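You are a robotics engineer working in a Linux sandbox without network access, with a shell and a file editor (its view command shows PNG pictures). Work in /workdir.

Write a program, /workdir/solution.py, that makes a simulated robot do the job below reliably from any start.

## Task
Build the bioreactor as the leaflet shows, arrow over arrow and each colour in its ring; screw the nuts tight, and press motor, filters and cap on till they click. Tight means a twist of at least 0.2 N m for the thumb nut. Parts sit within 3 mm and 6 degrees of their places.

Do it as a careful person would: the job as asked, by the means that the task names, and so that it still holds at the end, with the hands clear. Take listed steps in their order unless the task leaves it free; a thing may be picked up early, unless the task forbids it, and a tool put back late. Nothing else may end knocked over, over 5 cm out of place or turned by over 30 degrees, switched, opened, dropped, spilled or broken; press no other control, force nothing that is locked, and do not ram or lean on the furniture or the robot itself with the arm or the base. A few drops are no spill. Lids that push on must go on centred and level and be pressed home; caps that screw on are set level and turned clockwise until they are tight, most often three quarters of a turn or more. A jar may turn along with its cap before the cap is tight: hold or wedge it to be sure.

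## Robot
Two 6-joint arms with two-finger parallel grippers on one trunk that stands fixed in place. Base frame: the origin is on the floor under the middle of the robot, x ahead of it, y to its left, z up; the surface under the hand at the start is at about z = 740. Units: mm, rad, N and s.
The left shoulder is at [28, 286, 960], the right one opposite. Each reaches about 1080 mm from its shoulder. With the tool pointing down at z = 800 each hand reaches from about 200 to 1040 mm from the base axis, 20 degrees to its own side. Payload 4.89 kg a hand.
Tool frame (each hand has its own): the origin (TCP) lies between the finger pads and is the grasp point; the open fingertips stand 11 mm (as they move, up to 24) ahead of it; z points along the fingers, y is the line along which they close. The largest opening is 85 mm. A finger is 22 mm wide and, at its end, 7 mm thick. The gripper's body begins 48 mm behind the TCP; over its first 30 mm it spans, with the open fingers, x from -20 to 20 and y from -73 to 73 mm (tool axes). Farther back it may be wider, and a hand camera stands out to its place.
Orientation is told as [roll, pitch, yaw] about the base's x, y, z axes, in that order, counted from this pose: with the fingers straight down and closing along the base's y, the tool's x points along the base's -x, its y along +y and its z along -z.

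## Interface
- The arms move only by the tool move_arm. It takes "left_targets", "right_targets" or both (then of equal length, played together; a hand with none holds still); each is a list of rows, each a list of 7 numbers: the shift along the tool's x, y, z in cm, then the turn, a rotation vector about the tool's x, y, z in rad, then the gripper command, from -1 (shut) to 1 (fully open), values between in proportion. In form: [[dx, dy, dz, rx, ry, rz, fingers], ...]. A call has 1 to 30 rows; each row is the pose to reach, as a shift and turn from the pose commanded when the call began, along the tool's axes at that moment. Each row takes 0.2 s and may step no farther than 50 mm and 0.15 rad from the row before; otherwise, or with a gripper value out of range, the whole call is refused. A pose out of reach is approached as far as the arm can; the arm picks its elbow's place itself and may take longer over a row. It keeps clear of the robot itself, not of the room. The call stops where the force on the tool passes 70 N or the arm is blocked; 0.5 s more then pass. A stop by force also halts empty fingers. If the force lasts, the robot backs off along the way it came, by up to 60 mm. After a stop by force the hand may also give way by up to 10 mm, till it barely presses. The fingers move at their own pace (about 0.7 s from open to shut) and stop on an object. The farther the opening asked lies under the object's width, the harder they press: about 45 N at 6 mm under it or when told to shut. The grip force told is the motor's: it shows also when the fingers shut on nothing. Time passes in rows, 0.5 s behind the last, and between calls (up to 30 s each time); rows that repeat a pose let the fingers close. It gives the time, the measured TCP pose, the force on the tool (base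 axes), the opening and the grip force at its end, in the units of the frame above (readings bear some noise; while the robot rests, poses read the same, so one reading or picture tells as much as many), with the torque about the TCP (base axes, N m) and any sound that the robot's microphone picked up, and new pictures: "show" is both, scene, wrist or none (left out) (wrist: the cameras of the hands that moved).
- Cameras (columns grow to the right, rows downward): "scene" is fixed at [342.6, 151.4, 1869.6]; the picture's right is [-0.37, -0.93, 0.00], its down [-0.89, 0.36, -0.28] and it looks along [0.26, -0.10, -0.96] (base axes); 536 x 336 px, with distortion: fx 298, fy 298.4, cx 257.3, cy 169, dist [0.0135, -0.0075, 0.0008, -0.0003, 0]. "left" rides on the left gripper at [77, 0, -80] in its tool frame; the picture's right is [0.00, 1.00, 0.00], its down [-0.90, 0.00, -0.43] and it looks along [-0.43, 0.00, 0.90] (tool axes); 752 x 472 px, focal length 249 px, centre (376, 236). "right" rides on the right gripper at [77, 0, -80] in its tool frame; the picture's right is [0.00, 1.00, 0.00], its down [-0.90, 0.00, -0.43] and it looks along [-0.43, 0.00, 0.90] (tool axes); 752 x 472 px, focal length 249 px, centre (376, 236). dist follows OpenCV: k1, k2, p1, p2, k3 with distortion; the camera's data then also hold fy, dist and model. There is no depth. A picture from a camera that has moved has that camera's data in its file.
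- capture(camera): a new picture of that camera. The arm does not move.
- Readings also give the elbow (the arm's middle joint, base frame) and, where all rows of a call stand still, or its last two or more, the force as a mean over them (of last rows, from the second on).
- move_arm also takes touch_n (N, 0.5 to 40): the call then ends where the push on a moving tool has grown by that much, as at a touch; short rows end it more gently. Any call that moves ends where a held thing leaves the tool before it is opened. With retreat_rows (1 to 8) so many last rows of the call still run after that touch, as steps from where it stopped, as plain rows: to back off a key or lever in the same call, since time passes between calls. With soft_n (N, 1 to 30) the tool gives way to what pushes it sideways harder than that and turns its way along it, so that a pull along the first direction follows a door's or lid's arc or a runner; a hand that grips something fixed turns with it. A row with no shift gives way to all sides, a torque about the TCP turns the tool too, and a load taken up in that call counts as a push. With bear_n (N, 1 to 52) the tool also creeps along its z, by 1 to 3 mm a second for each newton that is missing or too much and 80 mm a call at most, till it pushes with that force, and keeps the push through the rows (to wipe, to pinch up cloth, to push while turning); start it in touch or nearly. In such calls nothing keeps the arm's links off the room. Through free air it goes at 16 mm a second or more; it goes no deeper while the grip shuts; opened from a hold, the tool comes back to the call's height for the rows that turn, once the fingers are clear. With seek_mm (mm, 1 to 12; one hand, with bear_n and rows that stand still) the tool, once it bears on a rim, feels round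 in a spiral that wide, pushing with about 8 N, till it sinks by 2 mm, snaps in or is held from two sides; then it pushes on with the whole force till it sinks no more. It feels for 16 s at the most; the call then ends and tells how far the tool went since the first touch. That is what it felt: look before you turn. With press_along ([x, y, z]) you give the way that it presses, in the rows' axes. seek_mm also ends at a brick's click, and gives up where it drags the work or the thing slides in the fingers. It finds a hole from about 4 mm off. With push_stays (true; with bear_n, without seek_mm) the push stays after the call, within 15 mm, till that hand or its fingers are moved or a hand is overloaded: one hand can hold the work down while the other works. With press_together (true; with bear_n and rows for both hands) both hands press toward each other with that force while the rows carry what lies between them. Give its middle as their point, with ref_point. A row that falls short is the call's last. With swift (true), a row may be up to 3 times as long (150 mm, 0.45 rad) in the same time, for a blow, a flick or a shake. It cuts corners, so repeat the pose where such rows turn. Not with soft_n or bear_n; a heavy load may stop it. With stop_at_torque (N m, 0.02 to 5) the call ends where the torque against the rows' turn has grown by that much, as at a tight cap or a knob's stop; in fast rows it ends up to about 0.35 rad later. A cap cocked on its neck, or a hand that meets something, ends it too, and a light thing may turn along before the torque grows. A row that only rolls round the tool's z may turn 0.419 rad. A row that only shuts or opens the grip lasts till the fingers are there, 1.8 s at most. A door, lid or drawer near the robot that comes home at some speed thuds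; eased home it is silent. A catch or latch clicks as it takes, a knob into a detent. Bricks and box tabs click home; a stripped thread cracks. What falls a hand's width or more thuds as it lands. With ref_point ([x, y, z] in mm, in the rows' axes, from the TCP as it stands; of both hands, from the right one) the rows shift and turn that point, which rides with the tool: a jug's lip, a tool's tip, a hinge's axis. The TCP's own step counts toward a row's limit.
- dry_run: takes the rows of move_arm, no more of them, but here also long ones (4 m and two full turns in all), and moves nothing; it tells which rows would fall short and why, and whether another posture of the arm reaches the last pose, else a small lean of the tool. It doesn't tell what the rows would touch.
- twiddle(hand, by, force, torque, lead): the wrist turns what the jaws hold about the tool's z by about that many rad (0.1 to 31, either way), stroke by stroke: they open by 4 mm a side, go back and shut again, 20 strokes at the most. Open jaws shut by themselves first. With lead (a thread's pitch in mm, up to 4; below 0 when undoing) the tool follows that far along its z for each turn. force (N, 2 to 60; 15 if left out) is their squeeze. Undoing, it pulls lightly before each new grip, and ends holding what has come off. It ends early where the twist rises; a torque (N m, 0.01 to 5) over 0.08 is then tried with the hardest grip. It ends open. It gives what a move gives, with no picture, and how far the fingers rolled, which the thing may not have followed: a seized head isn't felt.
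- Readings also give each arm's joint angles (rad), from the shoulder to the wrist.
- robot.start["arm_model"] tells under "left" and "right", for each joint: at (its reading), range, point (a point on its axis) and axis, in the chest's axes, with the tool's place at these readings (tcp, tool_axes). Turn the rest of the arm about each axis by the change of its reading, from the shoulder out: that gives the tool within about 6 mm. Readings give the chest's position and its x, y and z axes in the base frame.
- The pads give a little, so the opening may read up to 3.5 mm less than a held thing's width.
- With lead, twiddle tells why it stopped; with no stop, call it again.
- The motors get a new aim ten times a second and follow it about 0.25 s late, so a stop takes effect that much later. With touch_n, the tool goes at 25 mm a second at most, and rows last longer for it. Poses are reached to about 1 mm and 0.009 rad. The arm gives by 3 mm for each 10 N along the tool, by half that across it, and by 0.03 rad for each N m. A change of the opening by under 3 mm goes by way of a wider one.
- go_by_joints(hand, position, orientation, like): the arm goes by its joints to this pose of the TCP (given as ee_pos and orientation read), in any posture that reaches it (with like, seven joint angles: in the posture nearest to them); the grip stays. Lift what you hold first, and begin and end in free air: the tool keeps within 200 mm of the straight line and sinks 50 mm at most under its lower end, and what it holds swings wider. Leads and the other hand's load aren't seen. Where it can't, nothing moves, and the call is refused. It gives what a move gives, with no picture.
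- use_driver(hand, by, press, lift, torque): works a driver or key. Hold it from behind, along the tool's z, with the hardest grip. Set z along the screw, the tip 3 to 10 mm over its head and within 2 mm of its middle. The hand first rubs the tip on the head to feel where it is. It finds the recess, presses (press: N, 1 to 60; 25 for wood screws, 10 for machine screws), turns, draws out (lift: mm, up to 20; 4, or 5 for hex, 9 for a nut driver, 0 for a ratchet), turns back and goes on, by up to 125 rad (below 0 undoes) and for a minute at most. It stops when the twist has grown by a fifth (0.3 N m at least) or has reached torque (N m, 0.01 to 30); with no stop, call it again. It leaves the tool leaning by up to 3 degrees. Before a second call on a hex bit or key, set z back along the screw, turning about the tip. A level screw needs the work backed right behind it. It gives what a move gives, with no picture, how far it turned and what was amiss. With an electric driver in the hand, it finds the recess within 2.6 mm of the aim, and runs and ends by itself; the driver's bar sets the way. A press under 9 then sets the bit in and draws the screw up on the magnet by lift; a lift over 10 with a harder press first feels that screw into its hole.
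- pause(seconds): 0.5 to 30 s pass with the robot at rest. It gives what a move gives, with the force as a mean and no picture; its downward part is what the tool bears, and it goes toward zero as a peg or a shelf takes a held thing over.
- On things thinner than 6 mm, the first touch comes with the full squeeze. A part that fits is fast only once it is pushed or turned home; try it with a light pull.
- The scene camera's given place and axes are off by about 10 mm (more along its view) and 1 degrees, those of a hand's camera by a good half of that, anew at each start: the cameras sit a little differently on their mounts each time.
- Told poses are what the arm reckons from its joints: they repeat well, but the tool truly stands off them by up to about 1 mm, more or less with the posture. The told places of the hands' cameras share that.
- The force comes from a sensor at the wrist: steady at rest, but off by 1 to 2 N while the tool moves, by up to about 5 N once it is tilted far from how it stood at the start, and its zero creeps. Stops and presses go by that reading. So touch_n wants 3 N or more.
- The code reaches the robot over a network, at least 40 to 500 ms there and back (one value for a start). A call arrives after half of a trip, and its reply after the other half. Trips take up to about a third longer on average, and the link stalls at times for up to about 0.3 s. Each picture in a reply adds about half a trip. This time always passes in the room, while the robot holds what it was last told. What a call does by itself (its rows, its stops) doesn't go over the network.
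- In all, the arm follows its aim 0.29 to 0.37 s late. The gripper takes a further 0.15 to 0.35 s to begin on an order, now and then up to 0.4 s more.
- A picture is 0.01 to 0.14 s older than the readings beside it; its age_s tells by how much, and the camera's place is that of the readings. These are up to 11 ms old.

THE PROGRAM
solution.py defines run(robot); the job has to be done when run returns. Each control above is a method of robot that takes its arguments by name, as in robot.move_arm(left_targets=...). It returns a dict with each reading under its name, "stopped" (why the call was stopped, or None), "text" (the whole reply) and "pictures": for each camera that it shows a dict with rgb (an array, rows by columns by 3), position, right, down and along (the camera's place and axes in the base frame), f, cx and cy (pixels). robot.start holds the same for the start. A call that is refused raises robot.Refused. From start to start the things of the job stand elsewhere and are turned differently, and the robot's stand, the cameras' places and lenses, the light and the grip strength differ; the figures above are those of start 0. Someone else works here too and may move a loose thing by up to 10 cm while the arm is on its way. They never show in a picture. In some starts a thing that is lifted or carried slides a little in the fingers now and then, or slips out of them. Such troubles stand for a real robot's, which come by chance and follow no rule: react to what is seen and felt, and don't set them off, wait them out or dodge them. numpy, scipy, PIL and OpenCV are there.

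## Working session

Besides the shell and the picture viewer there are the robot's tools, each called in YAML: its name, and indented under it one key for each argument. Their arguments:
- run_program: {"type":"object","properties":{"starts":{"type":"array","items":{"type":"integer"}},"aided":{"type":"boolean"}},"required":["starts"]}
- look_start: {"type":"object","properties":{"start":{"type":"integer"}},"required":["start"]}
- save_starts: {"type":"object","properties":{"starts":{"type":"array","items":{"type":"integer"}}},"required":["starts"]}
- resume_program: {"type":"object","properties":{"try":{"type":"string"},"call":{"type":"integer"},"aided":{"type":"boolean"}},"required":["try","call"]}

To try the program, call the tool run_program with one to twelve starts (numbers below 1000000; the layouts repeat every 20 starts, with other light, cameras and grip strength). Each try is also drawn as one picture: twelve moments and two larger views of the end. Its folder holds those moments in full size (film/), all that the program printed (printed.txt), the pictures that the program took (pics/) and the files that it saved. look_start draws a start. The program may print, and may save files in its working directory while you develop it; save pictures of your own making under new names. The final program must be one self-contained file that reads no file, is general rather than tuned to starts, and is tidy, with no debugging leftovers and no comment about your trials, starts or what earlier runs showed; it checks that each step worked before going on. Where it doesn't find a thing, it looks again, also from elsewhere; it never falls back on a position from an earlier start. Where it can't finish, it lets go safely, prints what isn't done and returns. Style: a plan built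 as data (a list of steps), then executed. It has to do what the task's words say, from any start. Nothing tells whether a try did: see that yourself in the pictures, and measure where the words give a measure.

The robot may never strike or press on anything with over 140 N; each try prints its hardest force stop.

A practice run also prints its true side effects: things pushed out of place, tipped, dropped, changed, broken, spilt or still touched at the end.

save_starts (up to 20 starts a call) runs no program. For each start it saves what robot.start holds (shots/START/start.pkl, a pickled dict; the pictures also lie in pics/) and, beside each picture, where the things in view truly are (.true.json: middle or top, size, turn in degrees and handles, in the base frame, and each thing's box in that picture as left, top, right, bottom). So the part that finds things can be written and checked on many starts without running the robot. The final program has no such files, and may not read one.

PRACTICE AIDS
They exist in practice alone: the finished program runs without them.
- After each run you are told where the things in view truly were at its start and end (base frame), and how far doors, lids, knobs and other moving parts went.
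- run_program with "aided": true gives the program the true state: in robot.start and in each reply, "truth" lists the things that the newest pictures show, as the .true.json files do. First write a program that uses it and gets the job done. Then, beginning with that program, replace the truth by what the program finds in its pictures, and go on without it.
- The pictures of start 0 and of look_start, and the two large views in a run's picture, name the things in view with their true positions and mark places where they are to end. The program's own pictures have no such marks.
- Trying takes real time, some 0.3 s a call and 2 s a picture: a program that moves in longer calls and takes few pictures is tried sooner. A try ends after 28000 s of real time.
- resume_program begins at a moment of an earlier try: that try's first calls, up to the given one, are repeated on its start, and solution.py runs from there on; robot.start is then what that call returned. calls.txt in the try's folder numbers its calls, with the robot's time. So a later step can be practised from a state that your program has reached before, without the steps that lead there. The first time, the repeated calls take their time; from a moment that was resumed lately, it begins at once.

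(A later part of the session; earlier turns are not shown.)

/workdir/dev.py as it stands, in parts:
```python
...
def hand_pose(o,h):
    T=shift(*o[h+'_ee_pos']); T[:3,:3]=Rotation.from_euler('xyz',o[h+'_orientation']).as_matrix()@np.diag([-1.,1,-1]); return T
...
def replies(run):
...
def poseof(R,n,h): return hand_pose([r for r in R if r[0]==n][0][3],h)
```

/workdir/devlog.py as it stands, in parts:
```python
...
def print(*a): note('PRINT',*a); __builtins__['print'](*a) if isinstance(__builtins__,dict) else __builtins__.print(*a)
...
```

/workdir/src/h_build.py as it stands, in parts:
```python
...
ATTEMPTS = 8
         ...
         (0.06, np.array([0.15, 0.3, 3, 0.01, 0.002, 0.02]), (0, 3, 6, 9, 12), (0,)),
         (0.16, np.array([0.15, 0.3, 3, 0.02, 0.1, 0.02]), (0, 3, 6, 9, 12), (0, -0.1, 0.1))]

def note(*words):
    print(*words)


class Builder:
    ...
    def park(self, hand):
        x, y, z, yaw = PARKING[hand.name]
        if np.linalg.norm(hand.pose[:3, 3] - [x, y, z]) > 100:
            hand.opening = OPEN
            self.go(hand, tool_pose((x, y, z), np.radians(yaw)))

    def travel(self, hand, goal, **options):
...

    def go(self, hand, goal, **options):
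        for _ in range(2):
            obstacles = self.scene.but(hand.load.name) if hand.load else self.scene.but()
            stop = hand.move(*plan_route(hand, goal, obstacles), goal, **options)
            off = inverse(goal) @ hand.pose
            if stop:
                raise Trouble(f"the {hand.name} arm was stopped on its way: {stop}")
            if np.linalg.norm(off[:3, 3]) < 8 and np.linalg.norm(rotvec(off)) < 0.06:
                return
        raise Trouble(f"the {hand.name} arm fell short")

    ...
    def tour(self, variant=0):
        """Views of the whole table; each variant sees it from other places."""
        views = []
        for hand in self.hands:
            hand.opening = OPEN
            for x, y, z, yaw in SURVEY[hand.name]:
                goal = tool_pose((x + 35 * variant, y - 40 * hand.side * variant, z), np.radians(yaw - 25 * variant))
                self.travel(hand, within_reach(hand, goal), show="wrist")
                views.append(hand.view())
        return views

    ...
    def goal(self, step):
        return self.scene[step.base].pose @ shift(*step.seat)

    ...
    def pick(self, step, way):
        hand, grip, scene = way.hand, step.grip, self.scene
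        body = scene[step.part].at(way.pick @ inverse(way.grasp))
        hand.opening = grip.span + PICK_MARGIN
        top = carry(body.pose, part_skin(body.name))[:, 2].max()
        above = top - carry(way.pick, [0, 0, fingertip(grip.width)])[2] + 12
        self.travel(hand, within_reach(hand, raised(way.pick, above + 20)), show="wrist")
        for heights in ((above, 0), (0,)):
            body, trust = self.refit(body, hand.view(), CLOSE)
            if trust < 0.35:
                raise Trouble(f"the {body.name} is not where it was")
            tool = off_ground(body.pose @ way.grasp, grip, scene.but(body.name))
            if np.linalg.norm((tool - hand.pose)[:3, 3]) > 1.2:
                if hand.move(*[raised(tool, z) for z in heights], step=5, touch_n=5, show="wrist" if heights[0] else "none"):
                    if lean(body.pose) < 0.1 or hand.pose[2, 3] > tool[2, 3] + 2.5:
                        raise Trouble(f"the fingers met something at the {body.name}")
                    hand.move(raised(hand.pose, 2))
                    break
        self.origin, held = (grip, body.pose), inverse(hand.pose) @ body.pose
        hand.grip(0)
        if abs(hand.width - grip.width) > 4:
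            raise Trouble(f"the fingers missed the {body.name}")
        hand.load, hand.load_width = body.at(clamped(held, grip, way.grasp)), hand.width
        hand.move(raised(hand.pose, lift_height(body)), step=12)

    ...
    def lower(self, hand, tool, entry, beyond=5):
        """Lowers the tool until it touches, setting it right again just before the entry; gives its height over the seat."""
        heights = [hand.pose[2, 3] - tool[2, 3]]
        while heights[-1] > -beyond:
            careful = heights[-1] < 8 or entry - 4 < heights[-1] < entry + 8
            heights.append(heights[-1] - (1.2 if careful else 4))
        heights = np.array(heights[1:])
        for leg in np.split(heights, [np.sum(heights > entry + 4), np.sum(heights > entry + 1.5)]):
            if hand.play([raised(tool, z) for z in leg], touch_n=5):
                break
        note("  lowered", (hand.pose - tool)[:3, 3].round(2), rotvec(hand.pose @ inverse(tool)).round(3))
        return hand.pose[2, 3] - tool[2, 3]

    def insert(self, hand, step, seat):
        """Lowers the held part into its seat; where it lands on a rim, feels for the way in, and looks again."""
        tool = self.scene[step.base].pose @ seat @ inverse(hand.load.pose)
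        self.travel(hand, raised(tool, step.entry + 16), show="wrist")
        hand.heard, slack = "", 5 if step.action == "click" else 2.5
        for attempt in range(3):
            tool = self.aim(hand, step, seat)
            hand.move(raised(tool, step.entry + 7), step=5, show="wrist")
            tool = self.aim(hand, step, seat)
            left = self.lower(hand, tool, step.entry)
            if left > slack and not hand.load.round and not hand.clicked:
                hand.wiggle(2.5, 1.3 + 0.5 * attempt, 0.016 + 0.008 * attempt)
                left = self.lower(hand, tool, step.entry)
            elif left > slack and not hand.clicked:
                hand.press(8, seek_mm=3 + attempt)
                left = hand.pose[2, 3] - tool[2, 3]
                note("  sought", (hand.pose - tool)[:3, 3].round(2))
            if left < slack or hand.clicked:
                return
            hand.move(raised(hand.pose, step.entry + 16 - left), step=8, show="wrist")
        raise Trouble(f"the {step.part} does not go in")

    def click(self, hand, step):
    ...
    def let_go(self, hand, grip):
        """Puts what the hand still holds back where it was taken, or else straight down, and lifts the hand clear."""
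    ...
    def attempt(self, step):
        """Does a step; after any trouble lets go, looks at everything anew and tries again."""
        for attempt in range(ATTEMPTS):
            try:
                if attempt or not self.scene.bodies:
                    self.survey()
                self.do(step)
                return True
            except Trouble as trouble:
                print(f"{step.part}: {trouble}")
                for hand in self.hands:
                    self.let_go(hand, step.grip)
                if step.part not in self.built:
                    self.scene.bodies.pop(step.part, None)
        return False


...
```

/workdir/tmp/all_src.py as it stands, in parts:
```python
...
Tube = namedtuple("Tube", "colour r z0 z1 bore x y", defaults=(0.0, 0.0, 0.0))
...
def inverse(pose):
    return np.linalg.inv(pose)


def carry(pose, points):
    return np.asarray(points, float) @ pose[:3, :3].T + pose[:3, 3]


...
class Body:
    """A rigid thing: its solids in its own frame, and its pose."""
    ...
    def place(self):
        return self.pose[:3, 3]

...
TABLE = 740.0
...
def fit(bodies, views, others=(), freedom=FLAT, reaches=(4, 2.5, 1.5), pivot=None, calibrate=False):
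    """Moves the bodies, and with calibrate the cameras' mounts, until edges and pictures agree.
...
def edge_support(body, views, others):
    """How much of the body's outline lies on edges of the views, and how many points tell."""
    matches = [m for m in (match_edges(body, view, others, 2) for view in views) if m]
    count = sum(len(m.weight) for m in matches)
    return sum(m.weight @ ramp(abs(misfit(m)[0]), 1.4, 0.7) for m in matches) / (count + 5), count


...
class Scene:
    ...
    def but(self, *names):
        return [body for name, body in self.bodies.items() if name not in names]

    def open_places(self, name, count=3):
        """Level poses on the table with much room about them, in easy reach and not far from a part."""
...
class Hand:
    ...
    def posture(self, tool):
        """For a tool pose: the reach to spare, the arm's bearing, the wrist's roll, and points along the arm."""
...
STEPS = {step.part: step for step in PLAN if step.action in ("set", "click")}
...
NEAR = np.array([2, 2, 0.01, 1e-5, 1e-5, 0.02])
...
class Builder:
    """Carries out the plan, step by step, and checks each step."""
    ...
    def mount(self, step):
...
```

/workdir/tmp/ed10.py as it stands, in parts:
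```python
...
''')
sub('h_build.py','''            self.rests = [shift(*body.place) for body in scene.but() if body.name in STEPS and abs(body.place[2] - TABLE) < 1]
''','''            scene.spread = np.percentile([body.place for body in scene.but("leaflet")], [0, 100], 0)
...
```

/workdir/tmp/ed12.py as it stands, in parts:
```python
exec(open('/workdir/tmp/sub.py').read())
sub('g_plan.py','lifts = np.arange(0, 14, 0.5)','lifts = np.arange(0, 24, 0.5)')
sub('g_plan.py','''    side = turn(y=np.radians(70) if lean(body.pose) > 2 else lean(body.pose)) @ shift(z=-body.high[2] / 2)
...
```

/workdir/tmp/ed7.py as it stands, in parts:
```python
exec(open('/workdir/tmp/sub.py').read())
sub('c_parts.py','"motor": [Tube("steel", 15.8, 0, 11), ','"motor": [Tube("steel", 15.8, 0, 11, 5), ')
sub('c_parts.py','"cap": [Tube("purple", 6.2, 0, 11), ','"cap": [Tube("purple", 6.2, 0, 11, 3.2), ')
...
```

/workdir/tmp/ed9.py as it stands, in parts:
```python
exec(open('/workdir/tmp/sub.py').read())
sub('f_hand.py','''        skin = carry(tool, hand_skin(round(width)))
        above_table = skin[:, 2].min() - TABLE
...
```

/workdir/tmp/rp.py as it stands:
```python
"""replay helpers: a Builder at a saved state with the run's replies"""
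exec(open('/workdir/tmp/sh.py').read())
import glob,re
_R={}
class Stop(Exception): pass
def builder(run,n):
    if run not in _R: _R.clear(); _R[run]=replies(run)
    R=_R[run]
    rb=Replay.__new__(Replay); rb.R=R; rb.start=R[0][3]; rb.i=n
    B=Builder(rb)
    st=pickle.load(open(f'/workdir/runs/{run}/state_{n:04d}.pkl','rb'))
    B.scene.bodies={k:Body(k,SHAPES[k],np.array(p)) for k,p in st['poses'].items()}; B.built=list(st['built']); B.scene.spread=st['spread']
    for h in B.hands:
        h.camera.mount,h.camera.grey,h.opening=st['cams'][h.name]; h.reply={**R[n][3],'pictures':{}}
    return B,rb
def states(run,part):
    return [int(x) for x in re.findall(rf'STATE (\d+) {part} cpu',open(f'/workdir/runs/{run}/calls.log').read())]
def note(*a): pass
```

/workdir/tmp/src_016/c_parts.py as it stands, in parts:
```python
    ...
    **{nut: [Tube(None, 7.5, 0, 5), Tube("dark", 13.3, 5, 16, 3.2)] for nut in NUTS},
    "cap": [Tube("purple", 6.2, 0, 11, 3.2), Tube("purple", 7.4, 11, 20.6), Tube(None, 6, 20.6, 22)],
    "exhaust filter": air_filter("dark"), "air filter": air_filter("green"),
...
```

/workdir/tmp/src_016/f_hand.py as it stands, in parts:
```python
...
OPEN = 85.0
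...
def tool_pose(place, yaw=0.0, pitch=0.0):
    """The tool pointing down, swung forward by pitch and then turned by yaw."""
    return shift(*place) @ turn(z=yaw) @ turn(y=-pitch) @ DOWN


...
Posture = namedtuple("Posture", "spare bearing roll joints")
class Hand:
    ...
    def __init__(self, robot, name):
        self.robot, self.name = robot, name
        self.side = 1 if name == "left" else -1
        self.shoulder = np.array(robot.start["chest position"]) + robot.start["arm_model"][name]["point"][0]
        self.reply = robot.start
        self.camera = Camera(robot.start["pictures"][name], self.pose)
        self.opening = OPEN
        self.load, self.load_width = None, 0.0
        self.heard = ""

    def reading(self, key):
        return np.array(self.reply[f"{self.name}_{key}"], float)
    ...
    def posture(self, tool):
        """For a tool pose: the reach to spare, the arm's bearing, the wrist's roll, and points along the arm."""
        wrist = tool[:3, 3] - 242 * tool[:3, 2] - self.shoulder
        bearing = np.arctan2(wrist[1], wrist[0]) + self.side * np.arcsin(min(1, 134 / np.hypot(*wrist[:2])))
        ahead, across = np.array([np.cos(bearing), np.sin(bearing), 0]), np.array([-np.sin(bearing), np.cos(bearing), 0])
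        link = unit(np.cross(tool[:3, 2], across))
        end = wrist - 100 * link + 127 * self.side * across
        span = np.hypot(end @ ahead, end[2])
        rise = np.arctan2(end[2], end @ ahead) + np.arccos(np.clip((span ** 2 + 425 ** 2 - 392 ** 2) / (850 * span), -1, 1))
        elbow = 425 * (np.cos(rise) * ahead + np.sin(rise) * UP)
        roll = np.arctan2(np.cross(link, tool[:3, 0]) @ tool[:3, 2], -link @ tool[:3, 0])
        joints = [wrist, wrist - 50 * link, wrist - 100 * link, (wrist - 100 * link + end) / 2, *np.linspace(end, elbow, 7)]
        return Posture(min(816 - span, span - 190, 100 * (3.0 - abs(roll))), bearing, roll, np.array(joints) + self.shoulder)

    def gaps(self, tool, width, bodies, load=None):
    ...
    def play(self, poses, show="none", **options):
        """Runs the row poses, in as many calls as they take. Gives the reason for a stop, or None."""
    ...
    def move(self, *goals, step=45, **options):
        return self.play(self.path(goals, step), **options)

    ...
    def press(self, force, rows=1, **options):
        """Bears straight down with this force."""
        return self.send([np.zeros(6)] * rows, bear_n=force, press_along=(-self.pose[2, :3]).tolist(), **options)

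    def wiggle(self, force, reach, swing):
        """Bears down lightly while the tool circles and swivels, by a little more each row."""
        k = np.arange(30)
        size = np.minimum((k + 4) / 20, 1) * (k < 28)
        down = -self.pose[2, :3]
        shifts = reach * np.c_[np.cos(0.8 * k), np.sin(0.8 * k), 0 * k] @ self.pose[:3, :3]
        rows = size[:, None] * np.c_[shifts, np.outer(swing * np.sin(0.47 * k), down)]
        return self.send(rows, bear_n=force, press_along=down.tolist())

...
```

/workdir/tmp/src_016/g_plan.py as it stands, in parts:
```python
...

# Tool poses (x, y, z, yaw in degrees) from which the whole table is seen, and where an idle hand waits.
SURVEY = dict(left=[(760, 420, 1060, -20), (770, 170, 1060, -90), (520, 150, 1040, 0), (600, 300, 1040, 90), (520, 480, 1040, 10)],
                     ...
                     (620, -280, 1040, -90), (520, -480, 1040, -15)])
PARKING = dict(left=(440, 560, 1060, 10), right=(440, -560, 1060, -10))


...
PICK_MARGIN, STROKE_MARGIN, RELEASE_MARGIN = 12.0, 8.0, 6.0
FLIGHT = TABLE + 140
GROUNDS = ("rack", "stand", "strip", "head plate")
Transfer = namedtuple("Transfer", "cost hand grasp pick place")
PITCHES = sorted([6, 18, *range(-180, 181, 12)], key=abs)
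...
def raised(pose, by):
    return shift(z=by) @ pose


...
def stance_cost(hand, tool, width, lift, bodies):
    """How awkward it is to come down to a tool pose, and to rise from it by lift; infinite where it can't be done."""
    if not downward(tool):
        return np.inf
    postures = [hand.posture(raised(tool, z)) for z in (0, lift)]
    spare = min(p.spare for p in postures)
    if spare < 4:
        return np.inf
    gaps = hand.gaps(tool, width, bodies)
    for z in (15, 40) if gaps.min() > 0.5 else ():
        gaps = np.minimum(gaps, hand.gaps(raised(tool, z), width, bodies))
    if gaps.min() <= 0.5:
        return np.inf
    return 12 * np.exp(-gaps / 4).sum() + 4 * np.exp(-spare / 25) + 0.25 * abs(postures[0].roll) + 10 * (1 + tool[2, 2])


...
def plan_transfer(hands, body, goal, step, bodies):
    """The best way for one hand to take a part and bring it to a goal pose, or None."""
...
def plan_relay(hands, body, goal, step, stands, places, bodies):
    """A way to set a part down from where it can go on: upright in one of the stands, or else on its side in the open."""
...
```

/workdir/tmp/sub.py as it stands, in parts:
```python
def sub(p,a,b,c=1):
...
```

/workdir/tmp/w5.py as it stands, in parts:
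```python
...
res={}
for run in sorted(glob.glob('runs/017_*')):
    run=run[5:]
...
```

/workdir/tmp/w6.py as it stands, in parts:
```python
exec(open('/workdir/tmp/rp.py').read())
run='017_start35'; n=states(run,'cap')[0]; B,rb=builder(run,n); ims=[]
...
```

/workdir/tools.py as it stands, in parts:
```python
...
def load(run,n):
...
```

View /workdir/tmp/a.png

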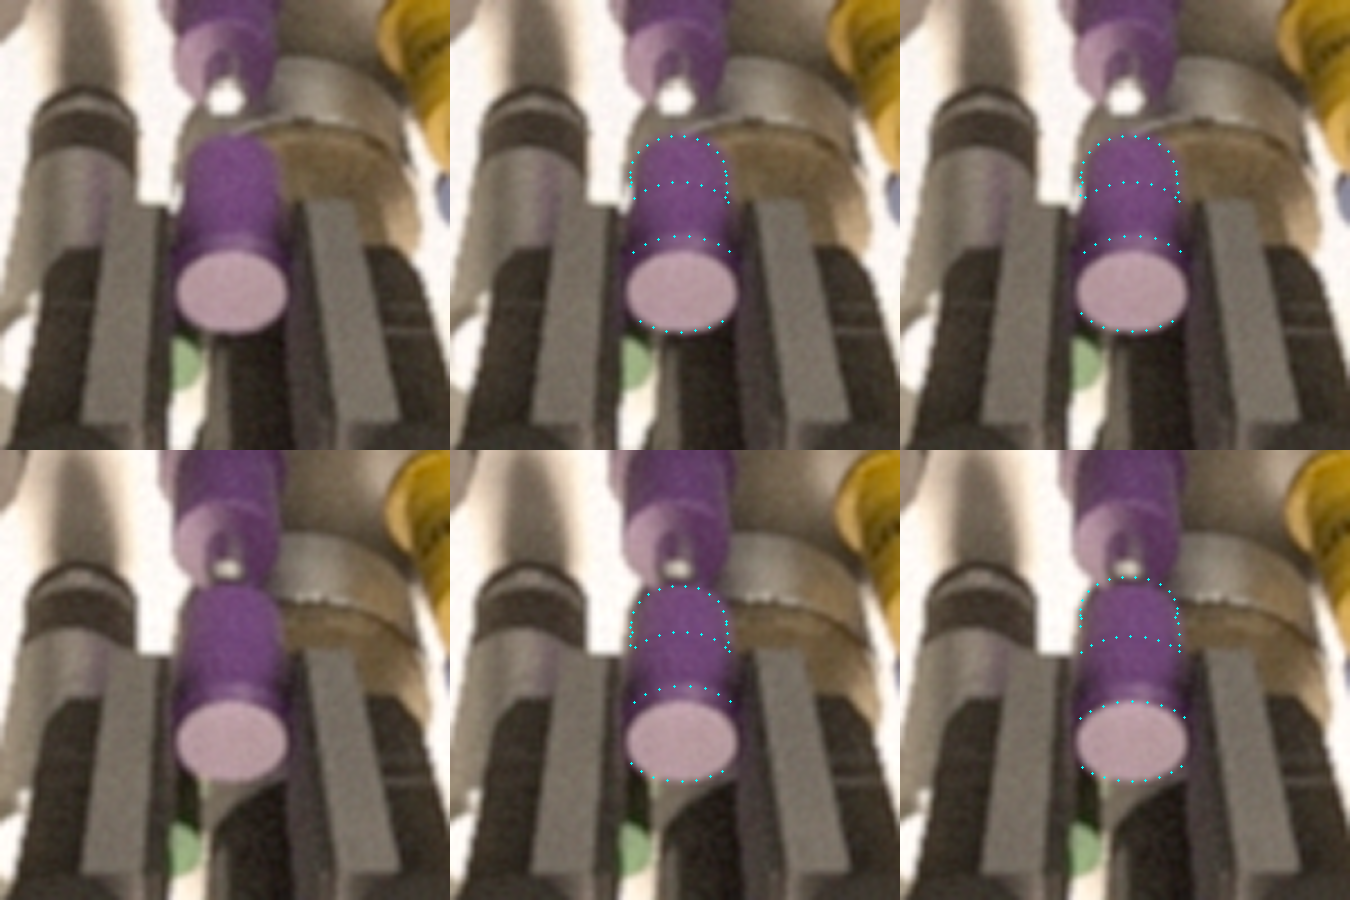

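```bash
cd /workdir && cat > tmp/w7.py <<'E'
exec(open('/workdir/tmp/rp.py').read())
B,rb=builder('017_start39',284); r,l=B.hands
def pts(h,tool): return np.vstack([h.posture(tool).joints,carry(tool,[[0,0,z] for z in (0,-60,-120,-180)])])
for n in (286,287,288,335,336):
    a=pts(l,poseof(rb.R,n,'left')); b=pts(r,poseof(rb.R,n,'right'))
    d=np.linalg.norm(a[:,None]-b,axis=2); i=np.unravel_index(d.argmin(),d.shape); print(n,d.min(),i,a[i[0]],b[i[1]])
print(b, r.shoulder)
# how near do ordinary moves come?
for run in sorted(glob.glob('runs/017_*')):
    R=replies(run[5:]); m=(1e9,)
    for n,name,k,o in R:
        a=pts(l,hand_pose(o,'left')); b=pts(r,hand_pose(o,'right'))
        m=min(m,(np.linalg.norm(a[:,None]-b,axis=2).min(),n))
    print(run,m)
E
python3 tmp/w7.py
cat > tmp/w8.py <<'E'
exec(open('/workdir/tmp/rp.py').read())
data=[]
for run in sorted(glob.glob('runs/017_*')):
    run=run[5:]
    for n in states(run,'cap')[:1]:
        B,rb=builder(run,n); vs=[]
        la=Builder.look_at_load; rf=Builder.refit
        def la2(hand,grip,view):
            vs.append((view,hand.pose@hand.load.pose,'hand')); raise Stop
        def rf2(body,view,fr):
            b,t=rf(B,body,view,fr); vs.append((view,b.pose,'pick')); return b,t
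        B.look_at_load=la2; B.refit=rf2
        try: B.mount(STEPS['cap'])
        except (Stop,Trouble): pass
        data+=vs
pickle.dump(data,open('tmp/capviews.pkl','wb')) if 0 else None
def sc(r1,z1,r2,z2):
    out={}
    for v,pose,kind in data:
        b=Body('cap',[Tube("purple", 6.2, 0, 11, 3.2), Tube("purple", r1, 11, z1), Tube(None, 6, z1, 22)]+([Tube("purple",r2,z2,z2)] if r2 else []),pose)
        fit([b],[v],[],NEAR/4,(3,2,1.5)); out.setdefault(kind,[]).append(edge_support(b,[v],[])[0])
    return {k:(round(np.mean(x),3),round(min(x),2)) for k,x in out.items()}
print(sc(7.4,20.6,0,0))
for r2,z2 in product((6.2,6.6,7.0),(21.5,22,22.6)): print(r2,z2,sc(7.4,20.6,r2,z2))
E
python3 tmp/w8.py
```

```text
286 230.51119815005637 (np.int64(0), np.int64(2)) [ 309.21 -293.18 1206.87] [ 362.99 -496.05 1302.2 ]
287 242.78585476124198 (np.int64(12), np.int64(11)) [ 418.28 -317.82 1058.74] [ 440.3 -559.6 1060.1]
288 242.15203289192843 (np.int64(12), np.int64(11)) [ 419.29 -318.26 1058.94] [ 440.3 -559.5 1060.2]
335 244.97562550039106 (np.int64(13), np.int64(11)) [ 377.3  -326.06 1022.13] [ 440.1 -559.8 1060. ]
336 246.80494015375325 (np.int64(13), np.int64(11)) [ 380.   -324.86 1013.73] [ 440.1 -559.7 1060.1]
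[[ 439.86 -559.66 1302.1 ]
 [ 401.28 -527.86 1302.06]
 [ 362.69 -496.06 1302.01]
 [ 322.31 -545.06 1302.01]
 [ 281.92 -594.06 1302.01]
 [ 231.57 -554.07 1313.67]
 [ 181.22 -514.09 1325.33]
 [ 130.87 -474.1  1336.99]
 [  80.53 -434.11 1348.65]
 [  30.18 -394.13 1360.31]
 [ -20.17 -354.14 1371.97]
 [ 440.1  -559.7  1060.1 ]
 [ 440.04 -559.69 1120.1 ]
 [ 439.98 -559.68 1180.1 ]
 [ 439.92 -559.67 1240.1 ]] [  60.1 -420.3  959.9]
runs/017_start28 (np.float64(496.3809176699019), 0)
runs/017_start31 (np.float64(288.21849153091597), 386)
runs/017_start34 (np.float64(412.5967741158121), 40)
runs/017_start35 (np.float64(367.0772666713336), 82)
runs/017_start36 (np.float64(472.98117991909487), 61)
runs/017_start37 (np.float64(488.39549541615025), 0)
runs/017_start38 (np.float64(360.437095261482), 263)
runs/017_start39 (np.float64(219.12010216642295), 334)
{'pick': (np.float64(0.745), np.float64(0.65)), 'hand': (np.float64(0.508), np.float64(0.41))}
6.2 21.5 {'pick': (np.float64(0.714), np.float64(0.63)), 'hand': (np.float64(0.563), np.float64(0.37))}
6.2 22 {'pick': (np.float64(0.741), np.float64(0.66)), 'hand': (np.float64(0.626), np.float64(0.54))}
6.2 22.6 {'pick': (np.float64(0.741), np.float64(0.65)), 'hand': (np.float64(0.626), np.float64(0.49))}
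6.6 21.5 {'pick': (np.float64(0.677), np.float64(0.59)), 'hand': (np.float64(0.512), np.float64(0.38))}
6.6 22 {'pick': (np.float64(0.709), np.float64(0.61)), 'hand': (np.float64(0.557), np.float64(0.45))}
6.6 22.6 {'pick': (np.float64(0.713), np.float64(0.6)), 'hand': (np.float64(0.538), np.float64(0.46))}
7.0 21.5 {'pick': (np.float64(0.701), np.float64(0.6)), 'hand': (np.float64(0.504), np.float64(0.42))}
7.0 22 {'pick': (np.float64(0.676), np.float64(0.58)), 'hand': (np.float64(0.457), np.float64(0.37))}
7.0 22.6 {'pick': (np.float64(0.661), np.float64(0.57)), 'hand': (np.float64(0.462), np.float64(0.41))}
```

```bash
cd /workdir && python3 - <<'E'
exec(open('/workdir/tmp/sub.py').read())
sub('c_parts.py','''Tube("purple", 7.4, 11, 20.6), Tube(None, 6, 20.6, 22)],''','''Tube("purple", 7.4, 11, 20.6), Tube(None, 6, 20.6, 22),
            Tube("purple", 6.1, 22.2, 22.2)],''')
# keep clear of the waiting arm
sub('f_hand.py','''        self.reply = robot.start
''','''        self.parking = tool_pose((440, 560 * self.side, 1060), 0.17 * self.side)
        self.neighbour = np.array([400, -540 * self.side])  # the middle of the other hand and wrist while they wait
        self.reply = robot.start
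''')
sub('f_hand.py','''        self.heard = ""
''','''        self.heard = ""
        self.mishaps = []  # tool poses that the step at hand has had trouble with
''')
sub('f_hand.py','''        joints = [wrist, wrist - 50 * link, wrist - 100 * link, (wrist - 100 * link + end) / 2, *np.linspace(end, elbow, 7)]
        return Posture(min(816 - span, span - 190, 100 * (3.0 - abs(roll))), bearing, roll, np.array(joints) + self.shoulder)
''','''        joints = self.shoulder + [wrist, wrist - 50 * link, wrist - 100 * link, (wrist - 100 * link + end) / 2,
                                  *np.linspace(end, elbow, 7)]
        apart = np.linalg.norm(np.vstack([joints[:, :2], tool[:2, 3]]) - self.neighbour, axis=1).min()
        return Posture(min(816 - span, span - 190, 100 * (3.0 - abs(roll)), apart - 280), bearing, roll, joints)
''')
sub('g_plan.py','''from which the whole table is seen, and where an idle hand waits.''','''from which the whole table is seen.''')
sub('g_plan.py','''PARKING = dict(left=(440, 560, 1060, 10), right=(440, -560, 1060, -10))
''','')
sub('g_plan.py','''    return 12 * np.exp(-gaps / 4).sum() + 4 * np.exp(-spare / 25) + 0.25 * abs(postures[0].roll) + 10 * (1 + tool[2, 2])
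''','''    mishaps = sum(np.linalg.norm((tool - other) / [0.7, 0.7, 0.7, 80]) < 1 for other in hand.mishaps)
    if mishaps > 3:
        return np.inf
    cost = 12 * np.exp(-gaps / 4).sum() + 4 * np.exp(-spare / 25) + 0.25 * abs(postures[0].roll) + 10 * (1 + tool[2, 2])
    return cost + 6 * max(mishaps - 1, 0)
''')
sub('h_build.py','''        x, y, z, yaw = PARKING[hand.name]
        if np.linalg.norm(hand.pose[:3, 3] - [x, y, z]) > 100:
            hand.opening = OPEN
            self.go(hand, tool_pose((x, y, z), np.radians(yaw)))
''','''        if np.linalg.norm((hand.pose - hand.parking)[:3, 3]) > 30:
            hand.opening = OPEN
            self.go(hand, hand.parking)
''')
sub('h_build.py','(0.16, np.array','(0.3, np.array')
sub('h_build.py','if trust < 0.35:','if trust < 0.28:')
sub('h_build.py','''            if hand.play([raised(tool, z) for z in leg], touch_n=5):''','''            if hand.move(*[raised(tool, z) for z in leg], step=6, touch_n=5):''')
sub('h_build.py','''            if left > slack and not hand.load.round and not hand.clicked:
                hand.wiggle(2.5, 1.3 + 0.5 * attempt, 0.016 + 0.008 * attempt)
                left = self.lower(hand, tool, step.entry)
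            elif left > slack and not hand.clicked:
                hand.press(8, seek_mm=3 + attempt)
                left = hand.pose[2, 3] - tool[2, 3]
                note("  sought", (hand.pose - tool)[:3, 3].round(2))
''','''            if left > slack and not hand.clicked:
                if hand.load.round:
                    hand.press(8, seek_mm=3 + attempt)
                else:
                    hand.wiggle(2.5, 1.3 + 0.5 * attempt)
                    hand.wiggle(6, 0.7)
                left = hand.pose[2, 3] - tool[2, 3]
                note("  sought", (hand.pose - tool)[:3, 3].round(2))
''')
sub('f_hand.py','def wiggle(self, force, reach, swing):','def wiggle(self, force, reach):')
sub('f_hand.py','np.outer(swing * np.sin(0.47 * k), down)','np.outer(reach / 80 * np.sin(0.47 * k), down)')
E
grep -n "way = \|way, \|way\.hand" src/h_build.py | head -40; python3 - <<'E'
import pickle,numpy as np
for n in range(20):
    s=pickle.load(open(f'/workdir/shots/{n}/start.pkl','rb')); print(n,s['left_ee_pos'],s['right_ee_pos'],end=' | ')
E
```

```text
41:        """Brings the hand to a pose by a clear way, with the other hand parked."""
213:        hand, grip, scene = way.hand, step.grip, self.scene
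328:        way = plan_stance(self.hands, self.goal(step) @ shift(z=-NUT_SINK), step.grip, others)
331:        note("stance", step.part, way.hand.name, round(way.cost, 1), "pitch", round(np.degrees(lean(way.grasp @ DOWN))))
332:        hand, stance = way.hand, inverse(self.scene[step.base].pose) @ way.place
340:    def wind(self, way, step, angle, opening, pace, torque, **options):
345:        hand, others, wide = way.hand, self.scene.but(step.part), step.grip.width + STROKE_MARGIN
389:        way, light = self.approach(step), step.grip.width - 3.1
390:        turned = self.wind(way, step, 8, light, 0.4, 0.14, bear_n=3)[0]
391:        turned += self.wind(way, step, 34 - turned, light, 0.4, 0.14)[0]
393:        self.release(way.hand, step.grip)
398:        way = self.approach(step)
399:        turned, tight = self.wind(way, step, 50, 0, 0.12, TIGHT, bear_n=3)
401:        self.release(way.hand, step.grip)
426:        relay, way = plan_relay(self.hands, scene[step.part], self.goal(step), step, stands, places, scene.but(step.part))
427:        note("relay", step.part, way.hand.name, round(way.cost, 1), "pitch", round(np.degrees(lean(way.grasp @ DOWN))), relay.grip, (way.place @ inverse(way.grasp))[:3, 2:].T.round(2).tolist())
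429:        self.put_down(way.hand, relay.grip, way.place @ inverse(way.grasp))
430:        self.release(way.hand, relay.grip)
444:        way = plan_transfer(self.hands, scene[step.part], self.goal(step), step, scene.but(step.part))
448:        note("step", step.part, way.hand.name, round(way.cost, 1), "pitch", round(np.degrees(lean(way.grasp @ DOWN))))
451:        self.insert(way.hand, step, seat)
453:            self.click(way.hand, step)
454:        self.release(way.hand, step.grip)
457:            self.check(step, seat, way.hand.view())
0 [534.7, 169.4, 1048.1] [616.0, -280.8, 1060.9] | 1 [517.5, 214.8, 1132.4] [532.3, -176.5, 1131.6] | 2 [553.3, 89.2, 1030.2] [672.3, -416.2, 1064.4] | 3 [550.8, 104.3, 1134.8] [601.6, -311.8, 1109.5] | 4 [571.8, 186.5, 1112.6] [522.6, -202.8, 1123.8] | 5 [553.3, 88.4, 1090.7] [627.6, -405.7, 1094.7] | 6 [547.8, 119.7, 1069.9] [624.7, -354.9, 1118.4] | 7 [538.7, 154.1, 1117.9] [500.6, -252.6, 1120.4] | 8 [533.1, 172.9, 1128.1] [503.7, -246.0, 1122.2] | 9 [641.4, 368.5, 1054.3] [533.8, -170.5, 1105.9] | 10 [557.5, 57.4, 1047.6] [698.0, -407.7, 1031.8] | 11 [568.4, 203.3, 1114.8] [558.3, -291.9, 1060.4] | 12 [548.1, 116.4, 1029.2] [577.6, -415.2, 1110.8] | 13 [473.6, 25.8, 1135.2] [469.2, -383.0, 1052.9] | 14 [651.7, 315.9, 1040.0] [605.0, -266.5, 1107.5] | 15 [578.3, 285.4, 1121.8] [534.7, -167.8, 1060.8] | 16 [569.9, 181.2, 1136.2] [560.5, -284.9, 1094.2] | 17 [545.7, 128.6, 1137.6] [512.7, -302.8, 1109.0] | 18 [631.6, 208.2, 1050.9] [542.0, -325.4, 1070.6] | 19 [501.4, 250.8, 1110.2] [618.4, -306.3, 1037.6] | 
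```

```bash
cd /workdir && python3 - <<'E'
exec(open('/workdir/tmp/sub.py').read())
sub('f_hand.py','''        self.mishaps = []  # tool poses that the step at hand has had trouble with
''','''        self.goal, self.mishaps = self.pose, []  # where it last went, and where the step at hand last had trouble
''')
sub('g_plan.py','[0.7, 0.7, 0.7, 80]) < 1 for other in hand.mishaps)','''ALIKE) < 1 for other in hand.mishaps)''')
sub('g_plan.py','''FLIGHT = TABLE + 140
''','''FLIGHT = TABLE + 140
ALIKE = np.array([[0.7, 0.7, 0.7, z] for z in (60, 60, 200, 1)])  # how much two tool poses may differ and count as one
''')
sub('h_build.py','''    def go(self, hand, goal, **options):
''','''    def go(self, hand, goal, **options):
        hand.goal = goal
''')
sub('h_build.py','''        for attempt in range(ATTEMPTS):
            try:''','''        for hand in self.hands:
            hand.mishaps = []
        for attempt in range(ATTEMPTS):
            try:''')
sub('h_build.py','''                for hand in self.hands:
                    self.let_go(hand, step.grip)''','''                for hand in self.hands:
                    hand.mishaps = hand.mishaps[-3:] + [hand.goal]
                    self.let_go(hand, step.grip)''')
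sub('h_build.py','''"""Does a step; after any trouble lets go, looks at everything anew and tries again."""''','''"""Does a step; after any trouble lets go, looks at everything anew and tries again, in time in another way."""''')
E
cat tmp/p1.py; cat > tmp/w9.py <<'E'
exec(open('/workdir/tmp/rp.py').read())
import time
B,rb=builder('017_start39',284); S=B.scene; step=STEPS['stirrer']
t=time.time(); way=plan_transfer(B.hands,S['stirrer'],B.goal(step),step,S.but('stirrer')); print(way and (way.hand.name,way.cost,way.pick),time.time()-t)
if not way:
    relay,way=plan_relay(B.hands,S['stirrer'],B.goal(step),step,S.open_places('stirrer'),S.open_places('stirrer'),S.but('stirrer')); print(relay.grip,way.hand.name,way.cost,way.pick,way.place@inverse(way.grasp),time.time()-t)
E
python3 tmp/w9.py
```

```text
import sys,time
exec(open('/workdir/dev.py').read())
class R: pass
r=R(); r.start=pickle.load(open('shots/0/start.pkl','rb'))
H=[Hand(r,'right'),Hand(r,'left')]
for n in map(int,sys.argv[1:]):
    S=Scene(); S.bodies={k:Body(k,SHAPES[k],p) for k,p in pickle.load(open(f'tmp/scene{n}.pkl','rb')).items()}
    out=[]; t=time.time()
    for st in PLAN:
        if not st.base: continue
        goal=S[st.base].pose@shift(*st.seat)
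        w=plan_stance(H,goal@shift(z=-2),st.grip,S.but(st.part)) if st.action=='screw' else plan_transfer(H,S[st.part],goal,st,S.but(st.part))
        if w is None: out.append(f'**{st.part}:NONE')
        else:
            p=np.degrees(np.arcsin(w.grasp[0,2]))
            out.append(f"{'S' if st.action=='screw' else st.part[:5]}:{w.hand.name[0]}{w.cost:.0f}"+(f"p{p:.0f}" if abs(p)>1 else ''))
        S.bodies[st.part]=S[st.part].at(goal@shift(z=-st.entry) if st.action=='screw' else goal)
    print(n,round(time.time()-t),S['stand'].place[:2].round(),' '.join(out),flush=True)
('right', np.float64(21.365683068797882), array([[   0.88,    0.15,    0.45,  477.7 ],
       [   0.14,   -0.99,    0.07, -309.15],
       [   0.45,   -0.  ,   -0.89,  776.6 ],
       [   0.  ,    0.  ,    0.  ,    1.  ]])) 1.1806726455688477
```

```bash
cd /workdir && ls tmp/scene*.pkl | wc -l; (python3 tmp/p1.py 0 1 2 3 4 5 6 7 8 9 > tmp/o1.txt 2>&1 &  python3 tmp/p1.py 10 11 12 13 14 15 16 17 18 19 > tmp/o2.txt 2>&1; wait); cat tmp/o1.txt tmp/o2.txt | cut -c1-260; python3 mk.py wall=7000
```

```text
11
0 45 [678. -50.] yello:r2 green:r3 blue :r3 vesse:l2 gaske:r11 head :l3 nut 1:l4 S:r2 nut 2:r4 S:r2 nut 3:r4 S:r2 stirr:r4 tempe:r7 oxyge:r11 acidi:r10 sampl:r15 sparg:r14 conde:r3 motor:l2 cap:r15p12 air f:r8p6 exhau:r4
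1 45 [777.  47.] yello:r2 green:r3 blue :r2 vesse:l2 gaske:l11 head :l3 nut 1:l6 S:l4 nut 2:l5 S:l2 nut 3:r5 S:r2 stirr:r7 tempe:r9 oxyge:r11 acidi:r12 sampl:r20p6 sparg:r18p6 conde:r7p6 motor:r3 cap:l14 air f:l8 exhau:r12p12
2 44 [728. -10.] yello:r2 green:r2 blue :r2 vesse:l2 gaske:l11 head :l3 nut 1:l5 S:r3 nut 2:r7p6 S:l2 nut 3:r5 S:r2 stirr:r5 tempe:r7 oxyge:r10 acidi:r10 sampl:r15 sparg:r14 conde:r3 motor:r2 cap:r13p6 air f:r8 exhau:r4
3 48 [828.  13.] yello:r2 green:r4 blue :r2 vesse:l2 gaske:l11 head :l4 nut 1:r22p12 S:l11p12 nut 2:l5 S:l2 nut 3:r5 S:r2 stirr:r11p24 tempe:r11p6 oxyge:r12 acidi:r13 sampl:r21p12 sparg:r24p12 conde:r7p12 motor:l5 cap:l24p6 air f:l8p6 exhau:r9p12
4 43 [757.   5.] yello:r6p6 green:r8p12 blue :r5 vesse:l2 gaske:l11 head :l3 nut 1:l5 S:l2 nut 2:r4 S:r2 nut 3:r6 S:r3 stirr:l17p36 tempe:r8p6 oxyge:r11 acidi:r10 sampl:r16 sparg:r14 conde:r4 motor:l2 cap:r15 air f:l7 exhau:r5
5 42 [714. -30.] yello:r2 green:r2 blue :r2 vesse:l2 gaske:l11 head :l2 nut 1:r5 S:r2 nut 2:l5 S:l2 nut 3:r6 S:r2 stirr:r5 tempe:r7 oxyge:r10 acidi:r10 sampl:r15 sparg:r14 conde:r3 motor:r3 cap:r13p6 air f:r8 exhau:r4
6 42 [646.  14.] yello:r2 green:r2 blue :r2 vesse:l2 gaske:l11 head :l3 nut 1:l4 S:r2 nut 2:l6 S:l2 nut 3:r4 S:r2 stirr:r4 tempe:r7 oxyge:r10 acidi:r10 sampl:r15 sparg:r14 conde:r3 motor:r2 cap:r13p6 air f:r8 exhau:r4
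7 40 [719.  49.] yello:r2 green:r2 blue :r2 vesse:l2 gaske:l11 head :l3 nut 1:l5 S:l2 nut 2:r5 S:l2 nut 3:r5 S:r2 stirr:r6 tempe:r7 oxyge:r11 acidi:r11 sampl:r16 sparg:r15 conde:r4 motor:l2 cap:r13p6 air f:l8 exhau:l5
8 37 [760.  45.] yello:r2 green:r2 blue :r2 vesse:l2 gaske:l11 head :l3 nut 1:l7p6 S:l3 nut 2:r10p12 S:l2 nut 3:r5 S:r2 stirr:r8p12 tempe:r8 oxyge:r11 acidi:r11 sampl:r16 sparg:r16 conde:r6 motor:l3 cap:r24p18 air f:l9 exhau:r7p6
9 37 [633.  60.] yello:l2 green:r4 blue :r3 vesse:l2 gaske:l11 head :l3 nut 1:l4 S:l2 nut 2:r12 S:r2 nut 3:l4 S:l2 stirr:r4 tempe:r7 oxyge:r11 acidi:r10 sampl:r15 sparg:r14 conde:r3 motor:l2 cap:l12p6 air f:r8 exhau:l4
10 41 [816. -10.] yello:r7p6 green:r4 blue :r9p18 vesse:l2 gaske:r11 head :l4 nut 1:r5 S:r2 nut 2:r6 S:r4 nut 3:l7 S:l4 stirr:r8p6 tempe:r10p12 oxyge:r13p18 acidi:r14p12 sampl:r16 sparg:r15 conde:r3 motor:r4 cap:r17 air f:r8 exhau:r4
Traceback (most recent call last):
  File "/workdir/tmp/p1.py", line 7, in <module>
    S=Scene(); S.bodies={k:Body(k,SHAPES[k],p) for k,p in pickle.load(open(f'tmp/scene{n}.pkl','rb')).items()}
                                                                      ~~~~^^^^^^^^^^^^^^^^^^^^^^^^^^
FileNotFoundError: [Errno 2] No such file or directory: 'tmp/scene11.pkl'
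```

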